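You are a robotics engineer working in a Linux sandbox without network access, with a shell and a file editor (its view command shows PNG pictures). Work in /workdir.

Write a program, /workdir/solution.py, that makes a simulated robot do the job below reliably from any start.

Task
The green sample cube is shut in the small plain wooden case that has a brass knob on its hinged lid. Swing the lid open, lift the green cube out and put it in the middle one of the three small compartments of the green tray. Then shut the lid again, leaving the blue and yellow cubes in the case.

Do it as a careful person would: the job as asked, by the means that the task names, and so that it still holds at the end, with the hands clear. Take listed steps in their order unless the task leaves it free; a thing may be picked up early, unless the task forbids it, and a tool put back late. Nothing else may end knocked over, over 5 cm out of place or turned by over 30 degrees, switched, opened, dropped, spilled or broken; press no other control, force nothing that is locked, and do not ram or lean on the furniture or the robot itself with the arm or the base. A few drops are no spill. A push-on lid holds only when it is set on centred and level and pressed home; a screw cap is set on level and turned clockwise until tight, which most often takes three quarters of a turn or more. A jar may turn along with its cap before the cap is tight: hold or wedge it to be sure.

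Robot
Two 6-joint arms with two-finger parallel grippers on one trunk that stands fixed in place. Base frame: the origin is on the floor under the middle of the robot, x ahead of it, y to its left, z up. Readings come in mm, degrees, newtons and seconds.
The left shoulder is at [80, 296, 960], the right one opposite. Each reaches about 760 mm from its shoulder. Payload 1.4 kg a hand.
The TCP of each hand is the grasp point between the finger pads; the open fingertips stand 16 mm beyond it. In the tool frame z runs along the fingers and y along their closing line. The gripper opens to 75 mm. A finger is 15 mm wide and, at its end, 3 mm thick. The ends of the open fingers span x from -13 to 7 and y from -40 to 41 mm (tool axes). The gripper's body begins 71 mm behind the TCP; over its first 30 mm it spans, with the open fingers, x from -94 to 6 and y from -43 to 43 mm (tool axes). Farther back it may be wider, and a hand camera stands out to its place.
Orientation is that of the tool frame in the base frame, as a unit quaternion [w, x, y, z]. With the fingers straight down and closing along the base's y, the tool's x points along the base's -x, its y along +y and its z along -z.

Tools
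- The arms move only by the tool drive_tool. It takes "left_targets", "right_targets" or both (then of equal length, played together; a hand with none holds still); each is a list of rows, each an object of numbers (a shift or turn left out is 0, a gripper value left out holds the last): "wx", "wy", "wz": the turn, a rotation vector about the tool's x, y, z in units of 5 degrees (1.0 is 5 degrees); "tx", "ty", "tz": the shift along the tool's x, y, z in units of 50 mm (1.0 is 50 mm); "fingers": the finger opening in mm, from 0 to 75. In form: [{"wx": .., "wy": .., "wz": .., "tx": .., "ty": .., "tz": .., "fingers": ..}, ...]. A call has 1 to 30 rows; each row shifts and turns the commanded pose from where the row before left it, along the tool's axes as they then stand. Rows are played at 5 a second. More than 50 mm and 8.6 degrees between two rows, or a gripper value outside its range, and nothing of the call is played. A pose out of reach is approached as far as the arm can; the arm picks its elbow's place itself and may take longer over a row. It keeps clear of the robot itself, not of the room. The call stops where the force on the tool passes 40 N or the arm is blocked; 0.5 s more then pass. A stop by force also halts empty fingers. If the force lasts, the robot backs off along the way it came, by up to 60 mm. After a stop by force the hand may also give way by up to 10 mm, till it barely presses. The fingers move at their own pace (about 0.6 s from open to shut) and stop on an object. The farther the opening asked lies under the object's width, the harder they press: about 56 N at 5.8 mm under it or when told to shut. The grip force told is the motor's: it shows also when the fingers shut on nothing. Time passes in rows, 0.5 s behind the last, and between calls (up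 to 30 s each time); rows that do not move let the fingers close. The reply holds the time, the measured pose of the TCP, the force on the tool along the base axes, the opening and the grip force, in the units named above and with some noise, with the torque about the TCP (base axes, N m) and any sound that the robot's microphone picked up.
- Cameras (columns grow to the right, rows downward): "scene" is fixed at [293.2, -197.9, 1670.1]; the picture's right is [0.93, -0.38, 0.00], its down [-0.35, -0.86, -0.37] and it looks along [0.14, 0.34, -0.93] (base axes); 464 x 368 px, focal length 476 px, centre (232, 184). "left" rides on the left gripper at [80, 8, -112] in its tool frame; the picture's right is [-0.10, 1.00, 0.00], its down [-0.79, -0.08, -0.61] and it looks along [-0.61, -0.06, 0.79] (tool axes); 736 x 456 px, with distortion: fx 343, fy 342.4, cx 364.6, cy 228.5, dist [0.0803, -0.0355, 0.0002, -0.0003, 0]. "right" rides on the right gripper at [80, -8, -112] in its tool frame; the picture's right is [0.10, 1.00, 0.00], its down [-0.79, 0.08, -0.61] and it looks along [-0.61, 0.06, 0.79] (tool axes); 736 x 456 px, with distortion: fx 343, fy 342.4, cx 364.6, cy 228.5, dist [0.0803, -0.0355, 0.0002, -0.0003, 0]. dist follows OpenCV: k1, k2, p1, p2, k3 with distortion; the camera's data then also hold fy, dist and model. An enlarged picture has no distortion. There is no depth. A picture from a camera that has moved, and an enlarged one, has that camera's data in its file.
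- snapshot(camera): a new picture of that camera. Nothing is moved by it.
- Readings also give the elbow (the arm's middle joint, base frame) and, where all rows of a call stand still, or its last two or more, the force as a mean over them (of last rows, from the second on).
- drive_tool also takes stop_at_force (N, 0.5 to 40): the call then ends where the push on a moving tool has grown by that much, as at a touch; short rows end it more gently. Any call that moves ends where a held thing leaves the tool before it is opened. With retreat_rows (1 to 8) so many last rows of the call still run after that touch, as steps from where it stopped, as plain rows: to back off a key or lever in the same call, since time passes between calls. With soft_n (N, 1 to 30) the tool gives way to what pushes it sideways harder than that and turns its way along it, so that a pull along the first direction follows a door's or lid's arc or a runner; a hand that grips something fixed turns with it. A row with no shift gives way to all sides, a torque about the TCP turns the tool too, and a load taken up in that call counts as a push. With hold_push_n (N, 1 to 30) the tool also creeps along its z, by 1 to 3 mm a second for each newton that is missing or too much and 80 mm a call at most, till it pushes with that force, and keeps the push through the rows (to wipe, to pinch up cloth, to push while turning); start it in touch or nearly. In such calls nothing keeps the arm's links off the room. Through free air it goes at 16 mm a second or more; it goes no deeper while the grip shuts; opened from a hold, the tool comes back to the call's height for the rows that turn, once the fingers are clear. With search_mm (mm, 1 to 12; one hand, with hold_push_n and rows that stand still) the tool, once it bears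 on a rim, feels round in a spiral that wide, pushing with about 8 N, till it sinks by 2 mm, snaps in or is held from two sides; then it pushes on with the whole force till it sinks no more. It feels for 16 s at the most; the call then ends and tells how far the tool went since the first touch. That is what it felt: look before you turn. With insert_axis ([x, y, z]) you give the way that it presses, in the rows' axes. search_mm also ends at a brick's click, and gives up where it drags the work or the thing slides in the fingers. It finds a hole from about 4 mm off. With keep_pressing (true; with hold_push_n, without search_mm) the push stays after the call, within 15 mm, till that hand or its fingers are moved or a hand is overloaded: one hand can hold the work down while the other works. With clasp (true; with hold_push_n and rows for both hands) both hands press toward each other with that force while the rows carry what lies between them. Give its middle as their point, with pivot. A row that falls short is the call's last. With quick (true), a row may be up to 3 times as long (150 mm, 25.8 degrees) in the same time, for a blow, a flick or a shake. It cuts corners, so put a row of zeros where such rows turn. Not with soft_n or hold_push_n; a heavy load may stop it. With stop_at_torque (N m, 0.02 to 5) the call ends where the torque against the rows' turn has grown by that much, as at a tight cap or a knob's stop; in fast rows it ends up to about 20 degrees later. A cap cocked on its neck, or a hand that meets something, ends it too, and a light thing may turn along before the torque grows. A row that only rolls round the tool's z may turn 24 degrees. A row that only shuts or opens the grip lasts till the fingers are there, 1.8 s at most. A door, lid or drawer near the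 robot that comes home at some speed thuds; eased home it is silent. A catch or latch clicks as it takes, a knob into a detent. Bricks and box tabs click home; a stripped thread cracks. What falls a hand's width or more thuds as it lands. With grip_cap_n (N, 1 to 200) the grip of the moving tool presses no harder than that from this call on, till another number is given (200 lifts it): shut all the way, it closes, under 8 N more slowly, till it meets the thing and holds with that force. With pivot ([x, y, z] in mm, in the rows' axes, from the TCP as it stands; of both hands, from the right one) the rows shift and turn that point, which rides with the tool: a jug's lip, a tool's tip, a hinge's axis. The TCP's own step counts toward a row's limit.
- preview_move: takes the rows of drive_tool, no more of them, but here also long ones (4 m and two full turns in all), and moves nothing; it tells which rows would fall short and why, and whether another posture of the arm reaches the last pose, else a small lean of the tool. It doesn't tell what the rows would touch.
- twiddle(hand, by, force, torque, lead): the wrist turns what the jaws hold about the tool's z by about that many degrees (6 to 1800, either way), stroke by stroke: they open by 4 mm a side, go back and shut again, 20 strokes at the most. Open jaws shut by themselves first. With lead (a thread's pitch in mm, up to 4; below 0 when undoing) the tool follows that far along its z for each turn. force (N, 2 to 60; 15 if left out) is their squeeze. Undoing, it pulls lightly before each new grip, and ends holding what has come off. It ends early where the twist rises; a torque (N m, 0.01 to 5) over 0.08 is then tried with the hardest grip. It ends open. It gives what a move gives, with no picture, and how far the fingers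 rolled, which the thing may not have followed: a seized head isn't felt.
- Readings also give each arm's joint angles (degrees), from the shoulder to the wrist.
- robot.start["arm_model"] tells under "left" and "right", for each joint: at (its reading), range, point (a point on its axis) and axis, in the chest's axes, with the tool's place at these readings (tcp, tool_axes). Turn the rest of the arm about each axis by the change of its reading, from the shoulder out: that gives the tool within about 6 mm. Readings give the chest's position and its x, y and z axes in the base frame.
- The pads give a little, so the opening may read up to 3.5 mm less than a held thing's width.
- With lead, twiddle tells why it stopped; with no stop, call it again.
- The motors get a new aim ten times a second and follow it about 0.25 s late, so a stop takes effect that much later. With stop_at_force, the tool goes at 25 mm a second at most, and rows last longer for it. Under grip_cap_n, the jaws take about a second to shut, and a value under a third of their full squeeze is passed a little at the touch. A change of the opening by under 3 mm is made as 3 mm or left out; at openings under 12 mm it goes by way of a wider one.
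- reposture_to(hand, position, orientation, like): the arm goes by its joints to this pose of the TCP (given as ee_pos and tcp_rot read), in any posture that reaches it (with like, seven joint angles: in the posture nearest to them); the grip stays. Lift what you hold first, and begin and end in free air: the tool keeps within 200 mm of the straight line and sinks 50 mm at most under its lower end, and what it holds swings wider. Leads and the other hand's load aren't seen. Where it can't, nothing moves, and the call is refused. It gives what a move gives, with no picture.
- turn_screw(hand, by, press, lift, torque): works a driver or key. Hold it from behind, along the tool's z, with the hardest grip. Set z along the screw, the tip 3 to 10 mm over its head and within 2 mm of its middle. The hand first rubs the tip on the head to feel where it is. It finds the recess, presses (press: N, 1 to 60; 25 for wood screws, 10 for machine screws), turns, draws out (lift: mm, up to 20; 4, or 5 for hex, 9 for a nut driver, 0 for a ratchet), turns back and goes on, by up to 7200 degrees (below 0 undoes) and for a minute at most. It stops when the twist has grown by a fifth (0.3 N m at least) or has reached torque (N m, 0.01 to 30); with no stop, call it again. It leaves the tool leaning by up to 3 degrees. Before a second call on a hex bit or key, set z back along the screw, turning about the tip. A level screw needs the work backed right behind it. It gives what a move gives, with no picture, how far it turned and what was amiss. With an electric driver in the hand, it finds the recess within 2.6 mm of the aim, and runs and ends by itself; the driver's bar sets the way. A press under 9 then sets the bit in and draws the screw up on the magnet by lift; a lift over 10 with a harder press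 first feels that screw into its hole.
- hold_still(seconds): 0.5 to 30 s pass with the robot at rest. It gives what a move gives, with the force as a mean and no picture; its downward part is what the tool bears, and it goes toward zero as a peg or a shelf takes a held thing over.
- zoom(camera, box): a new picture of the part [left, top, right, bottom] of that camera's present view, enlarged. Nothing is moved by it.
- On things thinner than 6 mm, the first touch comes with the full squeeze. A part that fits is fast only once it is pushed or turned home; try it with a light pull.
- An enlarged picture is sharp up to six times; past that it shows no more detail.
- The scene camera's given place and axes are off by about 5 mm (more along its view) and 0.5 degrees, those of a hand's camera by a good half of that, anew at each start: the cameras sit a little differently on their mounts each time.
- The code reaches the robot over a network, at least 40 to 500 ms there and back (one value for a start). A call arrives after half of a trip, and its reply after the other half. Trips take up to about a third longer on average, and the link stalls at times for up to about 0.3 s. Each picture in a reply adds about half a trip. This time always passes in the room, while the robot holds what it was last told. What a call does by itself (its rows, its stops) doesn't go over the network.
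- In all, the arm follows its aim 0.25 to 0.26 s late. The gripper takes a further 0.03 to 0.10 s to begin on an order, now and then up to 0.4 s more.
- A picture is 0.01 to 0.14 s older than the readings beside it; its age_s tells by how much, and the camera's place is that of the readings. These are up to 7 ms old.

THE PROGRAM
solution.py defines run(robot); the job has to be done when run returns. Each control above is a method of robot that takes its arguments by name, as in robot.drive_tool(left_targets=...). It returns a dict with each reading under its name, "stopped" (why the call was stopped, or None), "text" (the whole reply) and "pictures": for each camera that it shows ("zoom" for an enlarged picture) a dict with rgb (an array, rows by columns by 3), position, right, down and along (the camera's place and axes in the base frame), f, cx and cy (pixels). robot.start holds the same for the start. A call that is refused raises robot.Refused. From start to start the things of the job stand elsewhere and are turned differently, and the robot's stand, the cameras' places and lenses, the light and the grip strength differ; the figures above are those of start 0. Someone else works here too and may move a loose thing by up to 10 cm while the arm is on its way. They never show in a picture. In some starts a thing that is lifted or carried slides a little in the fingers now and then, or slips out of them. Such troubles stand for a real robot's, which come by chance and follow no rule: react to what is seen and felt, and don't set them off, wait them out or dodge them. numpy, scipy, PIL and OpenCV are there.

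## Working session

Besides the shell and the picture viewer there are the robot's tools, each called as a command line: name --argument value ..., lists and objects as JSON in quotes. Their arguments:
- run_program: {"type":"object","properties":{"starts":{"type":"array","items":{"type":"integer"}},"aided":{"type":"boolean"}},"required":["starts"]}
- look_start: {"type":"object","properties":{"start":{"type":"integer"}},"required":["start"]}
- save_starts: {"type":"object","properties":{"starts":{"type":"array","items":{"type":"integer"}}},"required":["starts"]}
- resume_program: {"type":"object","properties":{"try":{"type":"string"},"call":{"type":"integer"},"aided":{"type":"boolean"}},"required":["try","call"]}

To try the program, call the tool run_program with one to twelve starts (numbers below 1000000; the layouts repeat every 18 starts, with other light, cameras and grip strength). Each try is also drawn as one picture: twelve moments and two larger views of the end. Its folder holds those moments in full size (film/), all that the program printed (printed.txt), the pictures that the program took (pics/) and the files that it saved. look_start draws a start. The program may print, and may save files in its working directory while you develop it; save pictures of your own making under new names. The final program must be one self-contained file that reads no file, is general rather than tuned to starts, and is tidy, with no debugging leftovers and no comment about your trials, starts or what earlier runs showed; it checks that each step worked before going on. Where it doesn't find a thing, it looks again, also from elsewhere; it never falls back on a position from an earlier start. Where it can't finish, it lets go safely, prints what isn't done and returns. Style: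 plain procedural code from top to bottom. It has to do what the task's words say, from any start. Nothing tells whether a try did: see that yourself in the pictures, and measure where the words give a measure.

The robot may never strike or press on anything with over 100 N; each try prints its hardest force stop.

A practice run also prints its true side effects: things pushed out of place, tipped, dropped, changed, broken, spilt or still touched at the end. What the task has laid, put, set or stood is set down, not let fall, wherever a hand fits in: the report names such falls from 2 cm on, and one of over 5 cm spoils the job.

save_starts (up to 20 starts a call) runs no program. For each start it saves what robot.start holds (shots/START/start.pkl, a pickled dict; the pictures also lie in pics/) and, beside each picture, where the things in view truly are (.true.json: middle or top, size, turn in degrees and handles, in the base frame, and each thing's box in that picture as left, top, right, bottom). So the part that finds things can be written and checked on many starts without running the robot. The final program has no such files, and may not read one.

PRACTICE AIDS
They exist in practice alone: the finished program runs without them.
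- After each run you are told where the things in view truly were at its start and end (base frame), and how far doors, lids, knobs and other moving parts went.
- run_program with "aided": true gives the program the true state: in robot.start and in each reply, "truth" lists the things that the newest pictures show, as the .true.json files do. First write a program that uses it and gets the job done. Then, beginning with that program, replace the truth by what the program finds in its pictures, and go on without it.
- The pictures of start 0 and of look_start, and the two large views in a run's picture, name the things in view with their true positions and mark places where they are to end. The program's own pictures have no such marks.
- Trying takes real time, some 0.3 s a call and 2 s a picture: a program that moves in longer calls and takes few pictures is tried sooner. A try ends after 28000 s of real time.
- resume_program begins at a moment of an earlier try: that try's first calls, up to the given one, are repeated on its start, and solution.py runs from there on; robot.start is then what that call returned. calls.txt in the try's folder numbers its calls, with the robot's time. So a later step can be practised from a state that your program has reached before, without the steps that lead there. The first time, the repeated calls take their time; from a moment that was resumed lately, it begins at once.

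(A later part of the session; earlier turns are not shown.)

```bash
    for _ in range(5):
        if distance(hand_pose(arm), pose) < within:
            break
        if not move(job, arm, [pose], step=8):
            return False
    return distance(hand_pose(arm), pose) < within + 4


def set_fingers(job, arm, opening, **options):
    drive(job, arm, [{"fingers": opening}], **options)


# ---------------------------------------------------------------- keeping clear


def hand_balls(opening, held):
    """Balls that cover the fingers' edges, the rest of the hand and what it holds."""
    heights = np.array([14, 10, 6, 2, -2, -7, -12, -18, -25, -33, -42, -52, -62])
    low, high, thickness = (np.interp(-heights, -FINGER[:, 0], FINGER[:, i]) for i in (1, 2, 3))
    radius = thickness / 2
    balls = [np.column_stack([low + radius + part * (high - low - thickness),
                              side * (opening / 2 + radius), heights, radius])
             for side in (1, -1) for part in (0, 0.33, 0.67, 1)]
    if held is not None:
        centres = apply(held, box(*[(-10, 0, 10)] * 3))
        balls.append(np.column_stack([centres, np.full(len(centres), 6)]))
    return np.vstack(balls + [HAND_BALLS])


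def clearance(job, poses, opening, held=None):
    """The least gap between the hand, at any of these poses, and the table, case and tray."""
    balls = hand_balls(opening, held)
    centres = np.array([apply(pose, balls[:, :3]) for pose in poses])
    blocks = []
    if "case" in job.things:
        case = job.things["case"]
        blocks += [(case, wall) for wall in CASE_WALLS + [CASE * (1, 1, 0.1)]]
        blocks += [(case @ lid_pose(job.lid), part) for part in (LID, KNOB_BOX)]
    if "tray" in job.things:
        blocks += [(job.things["tray"], wall) for wall in TRAY_WALLS]
    least = np.inf
    if job.table is not None:
        least = np.min(centres[..., 2] - balls[:, 3]) - job.table + 10
    for pose, corners in blocks:
        beyond = np.abs(apply(np.linalg.inv(pose), centres) - corners.mean(axis=0)) - np.ptp(corners, axis=0) / 2
        gaps = np.linalg.norm(np.maximum(beyond, 0), axis=-1) + np.minimum(beyond.max(axis=-1), 0)
        least = min(least, np.min(gaps - balls[:, 3]))
    return least


def travel(job, arm, goal, step=30):
    """Go to a pose by the shortest low way that keeps clear of the things."""
    here = hand_pose(arm)
    routes = [[goal]]
    for back, rise in itertools.product((0, 50, 100, 140, 180), (0, 40, 80, 130)):
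        aside = shift(-back, 0, rise)
        routes += [[aside @ here, goal], [aside @ goal, goal], [aside @ here, aside @ goal, goal]]

    def cost(route):
        return (sum(map(distance, [here] + route, route)) + 3 * max(pose[2, 3] for pose in route))

    ends = [clearance(job, [pose], arm.opening, arm.held) for pose in (here, goal)]
    for margin in (30, 15, 6):
        for route in sorted(routes, key=cost):
            way = in_steps([here] + route, 12)
            needed = [min(margin, ends[0] - 2 + distance(pose, here) / 6, ends[1] - 2 + distance(pose, goal) / 6)
                      for pose in way]
            if (all(clearance(job, [pose], arm.opening, arm.held) > gap for pose, gap in zip(way, needed))
                    and joint_room(arm, way[2::3] + [goal]) > 2):
                return move(job, arm, route, step)
    return False


def beside_shoulder(arm, ahead, outward, heading=0, tilt=10):
    """A pose high over the table, placed from the arm's shoulder."""
    x, y, z = arm.points[0]
    return shift(x + ahead, y + np.sign(y) * outward, z + 90) @ pointing(np.sign(y) * heading, tilt)


def park(job, arm):
    """Take a hand out of the other's way and out of the scene camera's view."""
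    goal = beside_shoulder(arm, 210, 170)
    if distance(hand_pose(arm), goal) > 40 and not travel(job, arm, goal, 40):
        move(job, arm, [hand_pose(arm) @ shift(0, 0, -60)], 15)
        travel(job, arm, goal, 40)


# ---------------------------------------------------------------- looking with a hand


def hand_view(job, arm, picture=None):
    """A picture from the hand's camera. The open fingertips in it show where the camera sits."""
    if picture is None:
        picture = job.robot.snapshot(camera=arm.side)["pictures"][arm.side]
    view = make_view(picture, job.casts[arm.side])
    if arm.eye is None and arm.opening > 74:
        tips = fit(view, "finger", lambda _: finger_parts(arm.opening, FINGER[:3]), arm.reading,
                   [5, 5, 5, 0.01, 0.01, 0.01, 1])
        if tips.count >= 45:
            arm.eye = between(tips.pose, view.pose)
    hand = hand_pose(arm)
    view.pose = hand @ (between(arm.reading, view.pose) if arm.eye is None else arm.eye)
    view.sway = 3
    for i in range(len(FINGER) - 1):
        hide(view, finger_parts(arm.opening, FINGER[i:i + 2]), hand)
    hide(view, [PALM], hand)
    if arm.held is not None:
        found = fit(view, "cube", lambda _: [CUBE], hand @ arm.held, [5, 0.5, 5, 1, 10, 1, 1])
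        if is_good(found, "cube"):
            arm.held = between(hand, found.pose)
        hide(view, [CUBE * 1.1], hand @ arm.held)
    return view


def register(job, arm, view, name, found):
    """Use a thing seen by a hand. Tells whether it was where it was thought to be.

    If so, the small difference is the arm's error and corrects its readings. If not, the thing
    has moved; only its standing level then tells something about the arm.
    """
    hand, before = hand_pose(arm), job.things.get(name)
    upright = levelled(found.pose)
    same = before is not None and abs(yaw_of(between(before, upright))) < (15 if name == "cube" else 8)
    if same and name != "cube":
        upright = rigid(before[:3, :3], upright[:3, 3])
    about = shift(*hand[:3, 3])
    change = about @ rigid(upright[:3, :3] @ found.pose[:3, :3].T) @ np.linalg.inv(about)
    if name == "cube":
        change = np.eye(4)
    seen = change @ found.pose
    same = same and distance(seen, before) < 22
    if same:
        change = shift(*(before[:3, 3] - seen[:3, 3])) @ change
    hand, view.pose, found.pose = change @ hand, change @ view.pose, change @ found.pose
    arm.twist, arm.offset = hand[:3, :3] @ arm.reading[:3, :3].T, hand[:3, 3] - arm.reading[:3, 3]
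    note(job, name, found)
    return same


def sight(job, arm, view, name):
    """Find a thing in a hand's picture: 'there' (as expected), 'moved' or 'unseen'."""
    found = None
    if name in job.things:
        angle = job.lid if name == "case" else 0
        tries = [fit_thing(view, name, job.things[name], angle, doubt, reach)
                 for doubt, reach in ((6, 20), (15, 45))]
        found = max(tries, key=lambda each: each.share)
    if found is None or not is_good(found, name):
        found = discover(job, view, name)
    if found is None:
        return "unseen"
    return "there" if register(job, arm, view, name, found) else "moved"


def check(job, arm, name):
    """Look with the hand; whether the thing is where the plan has it."""
    view = hand_view(job, arm)
    if name == "cube":
        for holder in ("case", "tray"):
            if inside(job, holder, job.things["cube"]) and sight(job, arm, view, holder) == "moved":
                return False
    return sight(job, arm, view, name) == "there"


def scan(job, name):
    """Look for a thing with the hands' cameras, from one place after another."""
    for ahead, outward, heading in ((300, -150, 0), (330, -250, -30), (250, -120, -60), (300, 50, 10)):
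        for arm in job.arms.values():
            set_fingers(job, arm, 75)
            seen = (travel(job, arm, beside_shoulder(arm, ahead, outward, heading, 20), 40)
                    and sight(job, arm, hand_view(job, arm), name) != "unseen")
            park(job, arm)
            if seen:
                return True
    return False


def survey(job):
    """With the hands out of the way, find the case, its lid's angle, the tray and the cube."""
    for arm in job.arms.values():
        park(job, arm)
    whole = scene_view(job)
    for name in ("case", "tray"):
        if not find_in_scene(job, whole, name):
            job.things.pop(name, None)
            if not scan(job, name):
                raise RuntimeError("the %s was not found" % name)
    job.things.pop("cube", None)
    if (job.lid > 20 or job.cube_out) and not find_in_scene(job, whole, "cube"):
        if job.lid > 20 or job.cube_out == "placed":
            scan(job, "cube")


# ---------------------------------------------------------------- the lid


def knob_grip(job, plan, angle):
    """The hand on the knob at this angle of the lid.

    The knob's round head swivels between the pads, so the hand turns less than the lid does.
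    """
    tilt = 45 + (plan.tilt - 45) * angle / LID_OPEN
    return job.things["case"] @ lid_pose(angle) @ KNOB @ pointing(plan.heading, tilt) @ shift(2, 0, -6)


def off_knob(job, plan, angle, back):
    """The hand drawn back from the knob, and a little off the lid."""
    normal = (job.things["case"] @ lid_pose(angle))[:3, 2]
    return shift(*(12 * normal)) @ knob_grip(job, plan, angle) @ shift(0, 0, -back)


def plan_swing(job):
    """The hand, and its way of holding the knob, that leave the joints most room over the arc."""
    best, best_score = None, -np.inf
    for arm, heading, tilt in itertools.product(job.arms.values(), range(-180, 180, 15), (60, 66, 72, 78)):
        plan = SimpleNamespace(arm=arm, heading=heading, tilt=tilt)
        if knob_grip(job, plan, 0)[0, 2] < 0.3:
            continue
        poses = [off_knob(job, plan, 0, 110)] + [knob_grip(job, plan, a) for a in (0, 35, 70, LID_OPEN)]
        room = joint_room(arm, poses + [off_knob(job, plan, LID_OPEN, 110)])
        score = min(room, 22) - 0.3 * tilt - 0.02 * abs(heading + 30)
        if room > 3 and score > best_score:
            best, best_score = plan, score
    if best is None:
        raise RuntimeError("no hand can follow the lid's arc")
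    return best


def take_knob(job, plan):
    arm = plan.arm
    set_fingers(job, arm, 75)
    if not (travel(job, arm, off_knob(job, plan, job.lid, 110)) and check(job, arm, "case")):
        return False
    set_fingers(job, arm, 46)
    if not (move(job, arm, [off_knob(job, plan, job.lid, 35)], 15) and check(job, arm, "case")):
        return False
    for _ in range(3):
        if not (settle(job, arm, knob_grip(job, plan, job.lid)) and check(job, arm, "case")):
            return False
        if distance(hand_pose(arm), knob_grip(job, plan, job.lid)) < 3:
            break
    set_fingers(job, arm, 0, grip_cap_n=KNOB_FORCE)
    return 12 < arm.opening < 22


def follow_arc(job, plan, end):
    """Carry the knob to this angle, slowly at the last; whether it was held all the way."""
    sense = np.sign(end - job.lid)
    angles = [*np.arange(job.lid + 3 * sense, end - 9 * sense, 3 * sense), *(end - sense * np.arange(7.5, -1, -1.5))]
    for leg in np.array_split(angles, 3):
        if not move(job, plan.arm, [knob_grip(job, plan, angle) for angle in leg], 10) or plan.arm.opening < 6:
            return False
        job.lid = leg[-1]
    return True


def swing_lid(job, open_it):
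    """Swing the lid open or shut by its knob, let go and draw back."""
    plan = plan_swing(job)
    arm = plan.arm
    if take_knob(job, plan):
        end = LID_OPEN - 3 if open_it else -1
        if follow_arc(job, plan, end):
            settle(job, arm, knob_grip(job, plan, end), 3)
        elif arm.opening > 6:
            follow_arc(job, plan, -1)
    set_fingers(job, arm, 46)
    here, normal = hand_pose(arm), (job.things["case"] @ lid_pose(job.lid))[:3, 2]
    move(job, arm, [shift(*(14 * normal)) @ here @ shift(0, 0, -8), shift(*(25 * normal)) @ here @ shift(0, 0, -70)], 12)
    job.lid = LID_OPEN if job.lid > 85 else 0


# ---------------------------------------------------------------- the cube


def cube_grip(heading, tilt):
    """The hand on the upper part of the cube, seen from the cube's middle."""
    return turn("z", heading) @ shift(-4, 0, 7) @ pointing(0, tilt)


def raised(pose, height):
    return shift(0, 0, height) @ pose


def set_down_pose(floor, heading, tilt, held):
    """The hand's pose that stands the held cube on this spot."""
    facing = pointing(yaw_of(floor) + heading, tilt)
    corners = apply(facing @ held, CUBE)
    foot = [*corners.mean(axis=0)[:2], corners[:, 2].min()]
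    return shift(*(floor[:3, 3] - foot)) @ facing


def rate(job, arm, pose, opening, held=None):
    """How comfortably the hand comes straight down to this pose; None if it can't."""
    room = joint_room(arm, [raised(pose, 70), pose])
    if room < 4:
        return None
    gap = clearance(job, [raised(pose, height) for height in (0, 8, 16, 30, 50)], opening, held)
    return min(gap, 9) + 0.4 * min(room, 18) if gap > 0 else None


def plan_set_down(job, arm, floor, tilt, held):
    """The best (rating, heading) for setting the cube down on this spot, or None."""
    options = [(rate(job, arm, set_down_pose(floor, heading, tilt, held), 40), heading)
               for heading in np.arange(-90, 91, 10) - yaw_of(floor)]
    return max([option for option in options if option[0] is not None], default=None)


def plan_carry(job, floor, arms):
    """A hand and a grip that serve both for taking the cube and for setting it on this spot."""
    best, best_score = None, -np.inf
    for arm, tilt in itertools.product(arms, range(10, 55, 5)):
        picks = [(rate(job, arm, job.things["cube"] @ cube_grip(heading, tilt), opening), opening, heading)
                 for heading in (0, 90, 180, 270) for opening in (54, 42)]
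        picks = [(rating + 0.2 * opening, opening, heading) for rating, opening, heading in picks if rating]
        down = picks and plan_set_down(job, arm, floor, tilt, np.linalg.inv(cube_grip(0, tilt)))
        if down and max(picks)[0] + down[0] - 0.1 * tilt > best_score:
            rating, opening, heading = max(picks)
            best = SimpleNamespace(arm=arm, tilt=tilt, opening=opening, grip=cube_grip(heading, tilt))
            best_score = rating + down[0] - 0.1 * tilt
    return best


def holds_cube(arm):
    return 24 < arm.opening < 36


def take_cube(job, plan):
    arm = plan.arm
    set_fingers(job, arm, 75)
    far = raised(job.things["cube"] @ plan.grip, 70) @ shift(0, 0, -70)
    if not (travel(job, arm, far) and check(job, arm, "cube")):
        return False
    set_fingers(job, arm, plan.opening)
    if not (travel(job, arm, raised(job.things["cube"] @ plan.grip, 50), 15) and check(job, arm, "cube")):
        return False
    grip = job.things["cube"] @ plan.grip
    if settle(job, arm, raised(grip, 28), 3) and settle(job, arm, grip, 2.5):
        set_fingers(job, arm, 0, grip_cap_n=CUBE_FORCE)
    if holds_cube(arm):
        arm.held = between(hand_pose(arm), job.things["cube"])
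        arm.held[1, 3] = 0
        job.cube_out = "taken"
    else:
        set_fingers(job, arm, plan.opening)
    move(job, arm, [raised(grip, 62)], 10)
    return arm.held is not None and holds_cube(arm)


def put_cube(job, plan, name, spot):
    """Stand the held cube on a spot that is given in the frame of the case or the tray."""
    arm = plan.arm
    for _ in range(4):
        floor = job.things[name] @ spot
        down = plan_set_down(job, arm, floor, plan.tilt, arm.held)
        if down is None:
            return False
        above = raised(set_down_pose(floor, down[1], plan.tilt, arm.held), 55)
        if not (travel(job, arm, above, 20) and holds_cube(arm)):
            return False
        seen = sight(job, arm, hand_view(job, arm), name)
        if seen == "there":
            above = raised(set_down_pose(job.things[name] @ spot, down[1], plan.tilt, arm.held), 42)
            if settle(job, arm, above, 3) and check(job, arm, name):
                break
        elif seen == "unseen":
            find_in_scene(job, scene_view(job), name)
    else:
        return False
    pose = set_down_pose(job.things[name] @ spot, down[1], plan.tilt, arm.held)
    if not (holds_cube(arm) and settle(job, arm, raised(pose, 15), 3)):
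        return False
    settle(job, arm, raised(pose, -0.5))
    set_fingers(job, arm, 40)
    arm.held = None
    return move(job, arm, [raised(pose, 70)], 10)


def move_cube(job):
    plan = plan_carry(job, job.things["tray"] @ COMPARTMENT, job.arms.values())
    if plan is None:
        raise RuntimeError("no hand reaches both the cube and the compartment")
    if take_cube(job, plan) and put_cube(job, plan, "tray", COMPARTMENT):
        job.cube_out = "placed"
    plan.arm.held = None


def cube_is_placed(job):
    if "cube" not in job.things:
        return False
    x, y, z = between(job.things["tray"] @ COMPARTMENT, job.things["cube"])[:3, 3]
    return abs(x) < COMPARTMENT_HALF[0] - 10 and abs(y) < COMPARTMENT_HALF[1] - 10 and z < 28


# ---------------------------------------------------------------- the job


def run(robot):
    start = robot.start
    job = SimpleNamespace(robot=robot, things={}, known={}, table=None, lid=0, cube_out=None,
                          arms={side: make_arm(start, side) for side in ("left", "right")},
                          casts={camera: colour_cast(picture) for camera, picture in start["pictures"].items()})
    for arm in job.arms.values():
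        hand_view(job, arm, start["pictures"][arm.side])
    for _ in range(12):
        survey(job)
        if cube_is_placed(job):
            if job.lid < 6:
                print("Done: the green cube is in its compartment and the lid is shut.")
                return
            swing_lid(job, open_it=False)
        elif "cube" in job.things:
            move_cube(job)
        elif job.lid < 20:
            swing_lid(job, open_it=True)
    print("Not done")
E
cat > dev/harness.py <<'E'

# ======== development harness
import time as _time, pickle as _pickle, traceback as _tb
np.set_printoptions(precision=1,suppress=True,linewidth=220)
_D=SimpleNamespace(f=None,t=0,n=0,job=None,truth=None,depth=0,last=None)
def _log(*a):
    print('%6.1f'%_D.t,' '*_D.depth,*a,file=_D.f,flush=True)
def _ps(T): return '%s yaw %.1f'%(T[:3,3],yaw_of(T))
def _wrap(name,after=None,before=None):
    f=globals()[name]
    def g(*a,**k):
        if before: before(*a,**k)
        _D.depth+=bool(before); t=_time.process_time()
        try: r=f(*a,**k)
        finally: _D.depth-=bool(before)
        if after: after(r,_time.process_time()-t,*a,**k)
        return r
    globals()[name]=g
def _draw(view,name,found):
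    im=np.clip(view.rgb-4,0,255).astype(np.uint8); im[view.hidden>0]=im[view.hidden>0]//2+np.uint8([60,0,60])
    if found is not None:
        parts=shape_of(name,found.angle); w,n=outline(view,parts,found.pose)
        for p in project(view,apply(found.pose,w@np.vstack(parts))): cv2.circle(im,tuple(np.round(p).astype(int)),1,(255,0,0),-1)
    _D.n+=1; cv2.putText(im,'%s t=%.0f'%(name,_D.t),(5,im.shape[0]-8),0,.6,(255,255,0),2); cv2.imwrite('d%02d.jpg'%_D.n,im[...,::-1]); return _D.n
def _reg(r,dt,job,arm,view,name,found):
    _log('see',name,'same' if r else 'MOVED',_ps(found.pose),'lid %.1f n %d share %.2f'%(found.angle,found.count,found.share),'twist',spin_of(arm.twist),'offset',arm.offset,'img',_draw(view,name,found),'' if arm.held is None else ('held',arm.held[:3,3],spin_of(arm.held)))
_wrap('register',_reg)
_wrap('sight',lambda r,dt,job,arm,view,name: r=='unseen' and _log('UNSEEN',name,'img',_draw(view,name,None)))
_wrap('find_in_scene',lambda r,dt,job,whole,name:_log('scene',name,r and _ps(job.things[name]),'lid %.1f cpu %.1f'%(job.lid,dt)))
_wrap('move',lambda r,dt,job,arm,poses,step=30:_log('move',arm.side[0],'ok' if r else 'FAILED',poses[-1][:3,3],len(poses),'err',hand_pose(arm)[:3,3]-poses[-1][:3,3],'q',arm.angles.round(),'F',_D.last[arm.side+'_wrist_force'],'open',arm.opening))
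_wrap('set_fingers',lambda r,dt,job,arm,o,**k:o==0 and _log('grip',arm.opening))
_wrap('travel',lambda r,dt,job,arm,goal,*a:(not r or dt>1.5) and _log('travel',r and 'ok' or 'FAILED',goal[:3,3],'cpu %.1f'%dt))
_wrap('plan_swing',lambda r,dt,job:_log('plan',r.arm.side,r.heading,r.tilt,'cpu %.1f'%dt))
_wrap('plan_carry',lambda r,dt,*a:_log('plan',r and (r.arm.side,r.tilt,r.opening),'cpu %.1f'%dt))
for _n in ['survey','swing_lid','take_knob','follow_arc','take_cube','put_cube','scan','park']:
    _wrap(_n,(lambda n:lambda r,dt,*a,**k:r is False and _log(n,'FAILED'))(_n),(lambda n:lambda *a,**k:n!='park' and _log('>>',n))(_n))
class _Spy:
    def __init__(s,r): s._r=r; s.start=r.start; s.Refused=r.Refused
    def __getattr__(s,n):
        f=getattr(s._r,n)
        def g(**k):
            r=f(**k); _D.t=r.get('t',_D.t)
            if n=='drive_tool':
                _D.last=r
                extra=[l for l in r['text'].split('\n') if ':' not in l[:42] or not l.startswith(('left','right','chest','t:'))]
                if r['stopped'] or extra: _log('TEXT',r['stopped'],extra)
            if n=='snapshot' and r.get('truth'):
                _log('   truth',[(t['name'][-8:],t.get('centre'),t.get('now',t.get('yaw'))) for t in r['truth'] if t['name'] in('cube case','cube case lid','compartment tray')])
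            return r
        return g
_run=run
def run(robot):
    _D.f=open('dbg.txt','w')
    try: _run(_Spy(robot))
    except Exception: _log(_tb.format_exc()); print('EXC',_tb.format_exc()[-300:])
E
cat > dev/t5.py <<'E'
from main import *; from tr import truth,start; import os,time
np.set_printoptions(precision=1,suppress=True,linewidth=220)
for s in sorted(int(x) for x in os.listdir('/workdir/shots')):
    d=start(s);T=truth(s); v=make_view(d['pictures']['scene'],colour_cast(d['pictures']['scene'])); t=time.time()
    out=[s,np.array(colour_cast(d['pictures']['scene']))*100]; table=None
    for name,k in (('case','cube case'),('tray','compartment tray'),('cube',None)):
        r=search(v,name,table)
        if not r: out+=[name,'--']; continue
        f=r[0]
        if k:
            m=[front_mark(v,name,p) for p in (f.pose,f.pose@turn('z',180))]; face_forward(v,name,f,None)
            out+=[name,f.pose[:3,3]-[*T[k]['centre'][:2],750],'%.1f lid %.0f sh %.2f mark %.2f %.2f'%(yaw_of(f.pose),f.angle,f.share,max(m),min(m))]
            table=table or f.pose[2,3]
        else: out+=[name,[(x.pose[:2,3].round(),is_inlay(SimpleNamespace(things={}),v,x)) for x in r[:1]]]
    print(*out,'%.1fs'%(time.time()-t))
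E
cd dev; python3 t5.py
```

```text
0 [-5.2  7.4] case [-7.6  5.6 11.9] -0.3 lid -4 sh 0.98 mark 0.34 -0.08 tray [-6.3  7.7  2.8] 0.0 lid 0 sh 0.97 mark 0.23 -0.11 cube -- 0.5s
1 [ 1.1 -1.5] case [-3.2 -2.1  6.9] 0.7 lid -4 sh 1.00 mark 0.38 -0.10 tray [-0.1 -2.4  4.7] 0.5 lid 0 sh 1.00 mark 0.50 -0.10 cube -- 0.4s
2 [ 2.5 -3.7] case [ 2.2 -4.7 10. ] 0.0 lid -3 sh 1.00 mark 0.34 -0.09 tray [ 4.4 -3.   4.6] 0.2 lid 0 sh 1.00 mark 0.20 -0.11 cube -- 0.6s
3 [-0.8 -4. ] case [1.6 1.8 3.2] -0.3 lid -4 sh 1.00 mark 0.32 -0.10 tray [-0.2  2.1  3.3] -0.4 lid 0 sh 1.00 mark 0.50 -0.11 cube -- 0.4s
4 [ 0.2 -2.7] case [0.8 1.1 6.5] -0.1 lid -4 sh 1.00 mark 0.34 -0.10 tray [0.3 1.4 0.9] -0.1 lid 0 sh 0.92 mark 0.42 -0.11 cube -- 0.6s
5 [-2.3  2.3] case [1.2 7.  5.6] 0.1 lid -3 sh 0.98 mark 0.33 -0.12 tray [ 1.7  7.9 -8.2] -0.0 lid 0 sh 0.92 mark 0.74 -0.11 cube -- 0.4s
6 [-2.1  4.1] case [-4.2 -1.9 19.4] 0.3 lid -3 sh 0.95 mark 0.27 -0.08 tray [-1.4 -0.   9.4] 0.3 lid 0 sh 1.00 mark 0.09 -0.11 cube -- 0.4s
7 [-2.4  2.6] case [3.6 1.5 3.4] 0.0 lid -4 sh 1.00 mark 0.37 -0.10 tray [3.1 1.9 0.8] -0.0 lid 0 sh 1.00 mark 0.70 -0.11 cube -- 0.2s
8 [ 2.  -3.9] case [-4.  -2.9  9.1] 0.1 lid -4 sh 1.00 mark 0.33 -0.10 tray [-3.4 -3.1  7.7] 0.1 lid 0 sh 1.00 mark 0.62 -0.12 cube -- 0.3s
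9 [-0.1 -0.7] case [ 8.  -3.   3.8] 0.1 lid -4 sh 0.94 mark 0.39 -0.11 tray [ 8.  -2.7  4.8] -0.0 lid 0 sh 1.00 mark 0.74 -0.11 cube -- 0.4s
10 [0.4 0.2] case [ 2.3 -2.3  1.8] -0.1 lid -4 sh 1.00 mark 0.37 -0.10 tray [ 1.1 -2.1  2.5] -0.2 lid 0 sh 1.00 mark 0.65 -0.11 cube -- 0.4s
11 [-2.  -2.6] case [-7.8  4.8  1.8] 0.1 lid -4 sh 1.00 mark 0.33 -0.10 tray [-7.5  5.2 -0.4] 0.1 lid 0 sh 1.00 mark 0.57 -0.11 cube -- 0.3s
12 [ 1. -1.] case [-1.1  5.5  0.5] -0.1 lid -3 sh 1.00 mark 0.29 -0.10 tray [-0.3  5.5 -3.1] 0.1 lid 0 sh 1.00 mark 0.16 -0.11 cube -- 0.3s
13 [-2.8  5.7] case [-1.3  3.9  8.2] 0.1 lid -4 sh 1.00 mark 0.29 -0.10 tray [0.3 4.5 1.7] 0.4 lid 0 sh 1.00 mark 0.15 -0.11 cube -- 0.3s
14 [-1.7 -1.2] case [1.8 3.4 6.7] 0.1 lid -2 sh 0.99 mark 0.29 -0.12 tray [ 2.4  3.9 -1.2] -0.1 lid 0 sh 1.00 mark 0.94 -0.11 cube -- 0.3s
15 [-3.7  2.1] case [-4.8  0.5  9.8] -0.3 lid -4 sh 1.00 mark 0.34 -0.10 tray [-6.4  1.  10. ] -0.3 lid 0 sh 1.00 mark 0.55 -0.12 cube -- 0.2s
16 [-1.3 -2.6] case [ 249.   516.2 -841.2] -89.2 lid -1 sh 1.00 mark -0.07 -0.07 tray -- cube -- 0.3s
17 [-1.   5.1] case [-2.7  0.7 -8.5] -0.1 lid -3 sh 1.00 mark 0.29 -0.10 tray [ -2.6  -2.2 -12.6] 0.2 lid 0 sh 0.84 mark 0.19 -0.11 cube -- 0.3s
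18 [ 2.9 -1. ] case [-6.8  8.1  0.1] -0.3 lid -4 sh 1.00 mark 0.31 -0.10 tray [-7.8  8.9 -4. ] -0.1 lid 0 sh 0.99 mark 0.24 -0.11 cube -- 0.3s
19 [-3.2  1.6] case [-7.5 -1.9  2.2] 0.2 lid -4 sh 1.00 mark 0.39 -0.11 tray [-6.9 -1.7  2.5] 0.1 lid 0 sh 1.00 mark 0.88 -0.11 cube -- 0.3s
20 [-2.3  3.2] case [7.3 4.5 4.2] 0.1 lid -4 sh 0.97 mark 0.34 -0.11 tray [7.  5.2 2.5] -0.0 lid 0 sh 1.00 mark 0.70 -0.11 cube -- 0.3s
21 [1.9 1.7] case [-1.5 -0.6  9.1] 0.5 lid -3 sh 0.91 mark 0.27 -0.09 tray [ 1.9 -0.1  3.1] 0.7 lid 0 sh 1.00 mark 0.09 -0.10 cube -- 0.5s
22 [-5.4  4.4] case [ 5.7 -6.6  4.4] 0.4 lid -3 sh 1.00 mark 0.29 -0.09 tray [ 7.3 -6.6  3.9] 0.2 lid 0 sh 1.00 mark 0.20 -0.11 cube -- 0.3s
23 [-3.4  5.6] case [11.4 -0.2  7.2] 0.1 lid -3 sh 1.00 mark 0.32 -0.10 tray [11.5  0.7  2.9] 0.0 lid 0 sh 1.00 mark 0.18 -0.11 cube -- 0.2s
24 [ 3.  -4.3] case [ 2.1  4.9 13.4] -0.1 lid -4 sh 1.00 mark 0.32 -0.10 tray [1.5 5.9 7.3] -0.2 lid 0 sh 1.00 mark 0.25 -0.11 cube -- 0.2s
25 [-0.2  2.9] case [ -5.1 -10.4  -5.2] 0.4 lid -3 sh 1.00 mark 0.33 -0.10 tray [ -2.2 -10.   -7.6] 0.6 lid 0 sh 1.00 mark 0.15 -0.11 cube -- 0.3s
26 [-0.7  4.8] case [ 5.6  4.1 10.9] -0.0 lid -2 sh 1.00 mark 0.31 -0.12 tray [ 4.7  3.7 -1.7] -0.2 lid 0 sh 0.85 mark 0.26 -0.11 cube -- 0.2s
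27 [-3.8  2. ] case [2.1 0.7 2.2] 0.1 lid -3 sh 1.00 mark 0.27 -0.09 tray [2.5 1.1 1. ] -0.1 lid 0 sh 1.00 mark 0.16 -0.11 cube -- 0.3s
28 [-5.1 -1.3] case [ 6.4 -6.6 -3.4] -0.5 lid -2 sh 1.00 mark 0.30 -0.11 tray [ 4.3 -7.2 -6. ] -0.4 lid 0 sh 0.94 mark 0.69 -0.11 cube -- 0.3s
29 [ 1.2 -2. ] case [11.2 -1.   5.4] -0.1 lid -4 sh 1.00 mark 0.37 -0.12 tray [10.1 -0.5  2.9] -0.2 lid 0 sh 1.00 mark 0.79 -0.11 cube -- 0.4s
30 [-0.2  7.8] case [ 8.2 -0.7 -0.2] 0.3 lid -3 sh 0.97 mark 0.10 -0.10 tray [ 9.1 -3.7  2.7] 0.1 lid 0 sh 1.00 mark 0.49 -0.11 cube -- 0.2s
31 [-5.7  3. ] case [13.7 -0.4 -3.2] 0.2 lid -4 sh 1.00 mark 0.36 -0.11 tray [13.7  0.  -4.2] 0.1 lid 0 sh 1.00 mark 0.51 -0.11 cube -- 0.2s
32 [-6.4  2.3] case [-7.8  3.3 -5.3] -0.0 lid -4 sh 1.00 mark 0.36 -0.11 tray [-9.4  3.  -3. ] 0.3 lid 0 sh 0.90 mark 0.82 -0.11 cube -- 0.3s
33 [-4.5  0.3] case [-1.4 -4.9 -1.7] -0.3 lid -3 sh 1.00 mark 0.18 -0.13 tray [-3.2 -7.  -9.4] -0.3 lid 0 sh 1.00 mark 0.55 -0.11 cube -- 0.2s
34 [ 6.7 -5.3] case [2.3 3.1 3.9] 0.1 lid -4 sh 1.00 mark 0.39 -0.11 tray [2.7 3.3 1.6] 0.1 lid 0 sh 1.00 mark 0.72 -0.11 cube -- 0.3s
35 [-14.   12.2] case [ 0.2 -5.8 -5. ] -0.5 lid -4 sh 1.00 mark 0.30 -0.10 tray [-2.8 -5.5 -7.1] -0.4 lid 0 sh 1.00 mark 0.60 -0.11 cube -- 0.4s
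5003 [-0.7 -1.8] case [-4.5 -8.   3.4] 0.3 lid -3 sh 0.99 mark 0.29 -0.10 tray [-1.9 -9.   3.4] 0.7 lid 0 sh 1.00 mark 0.16 -0.11 cube -- 0.3s
777777 [-1.4  2.5] case [-1.8  4.8  9.9] 0.0 lid -4 sh 0.85 mark 0.32 -0.08 tray [-0.8  5.4  3.5] 0.1 lid 0 sh 0.95 mark 0.22 -0.10 cube -- 0.3s
```

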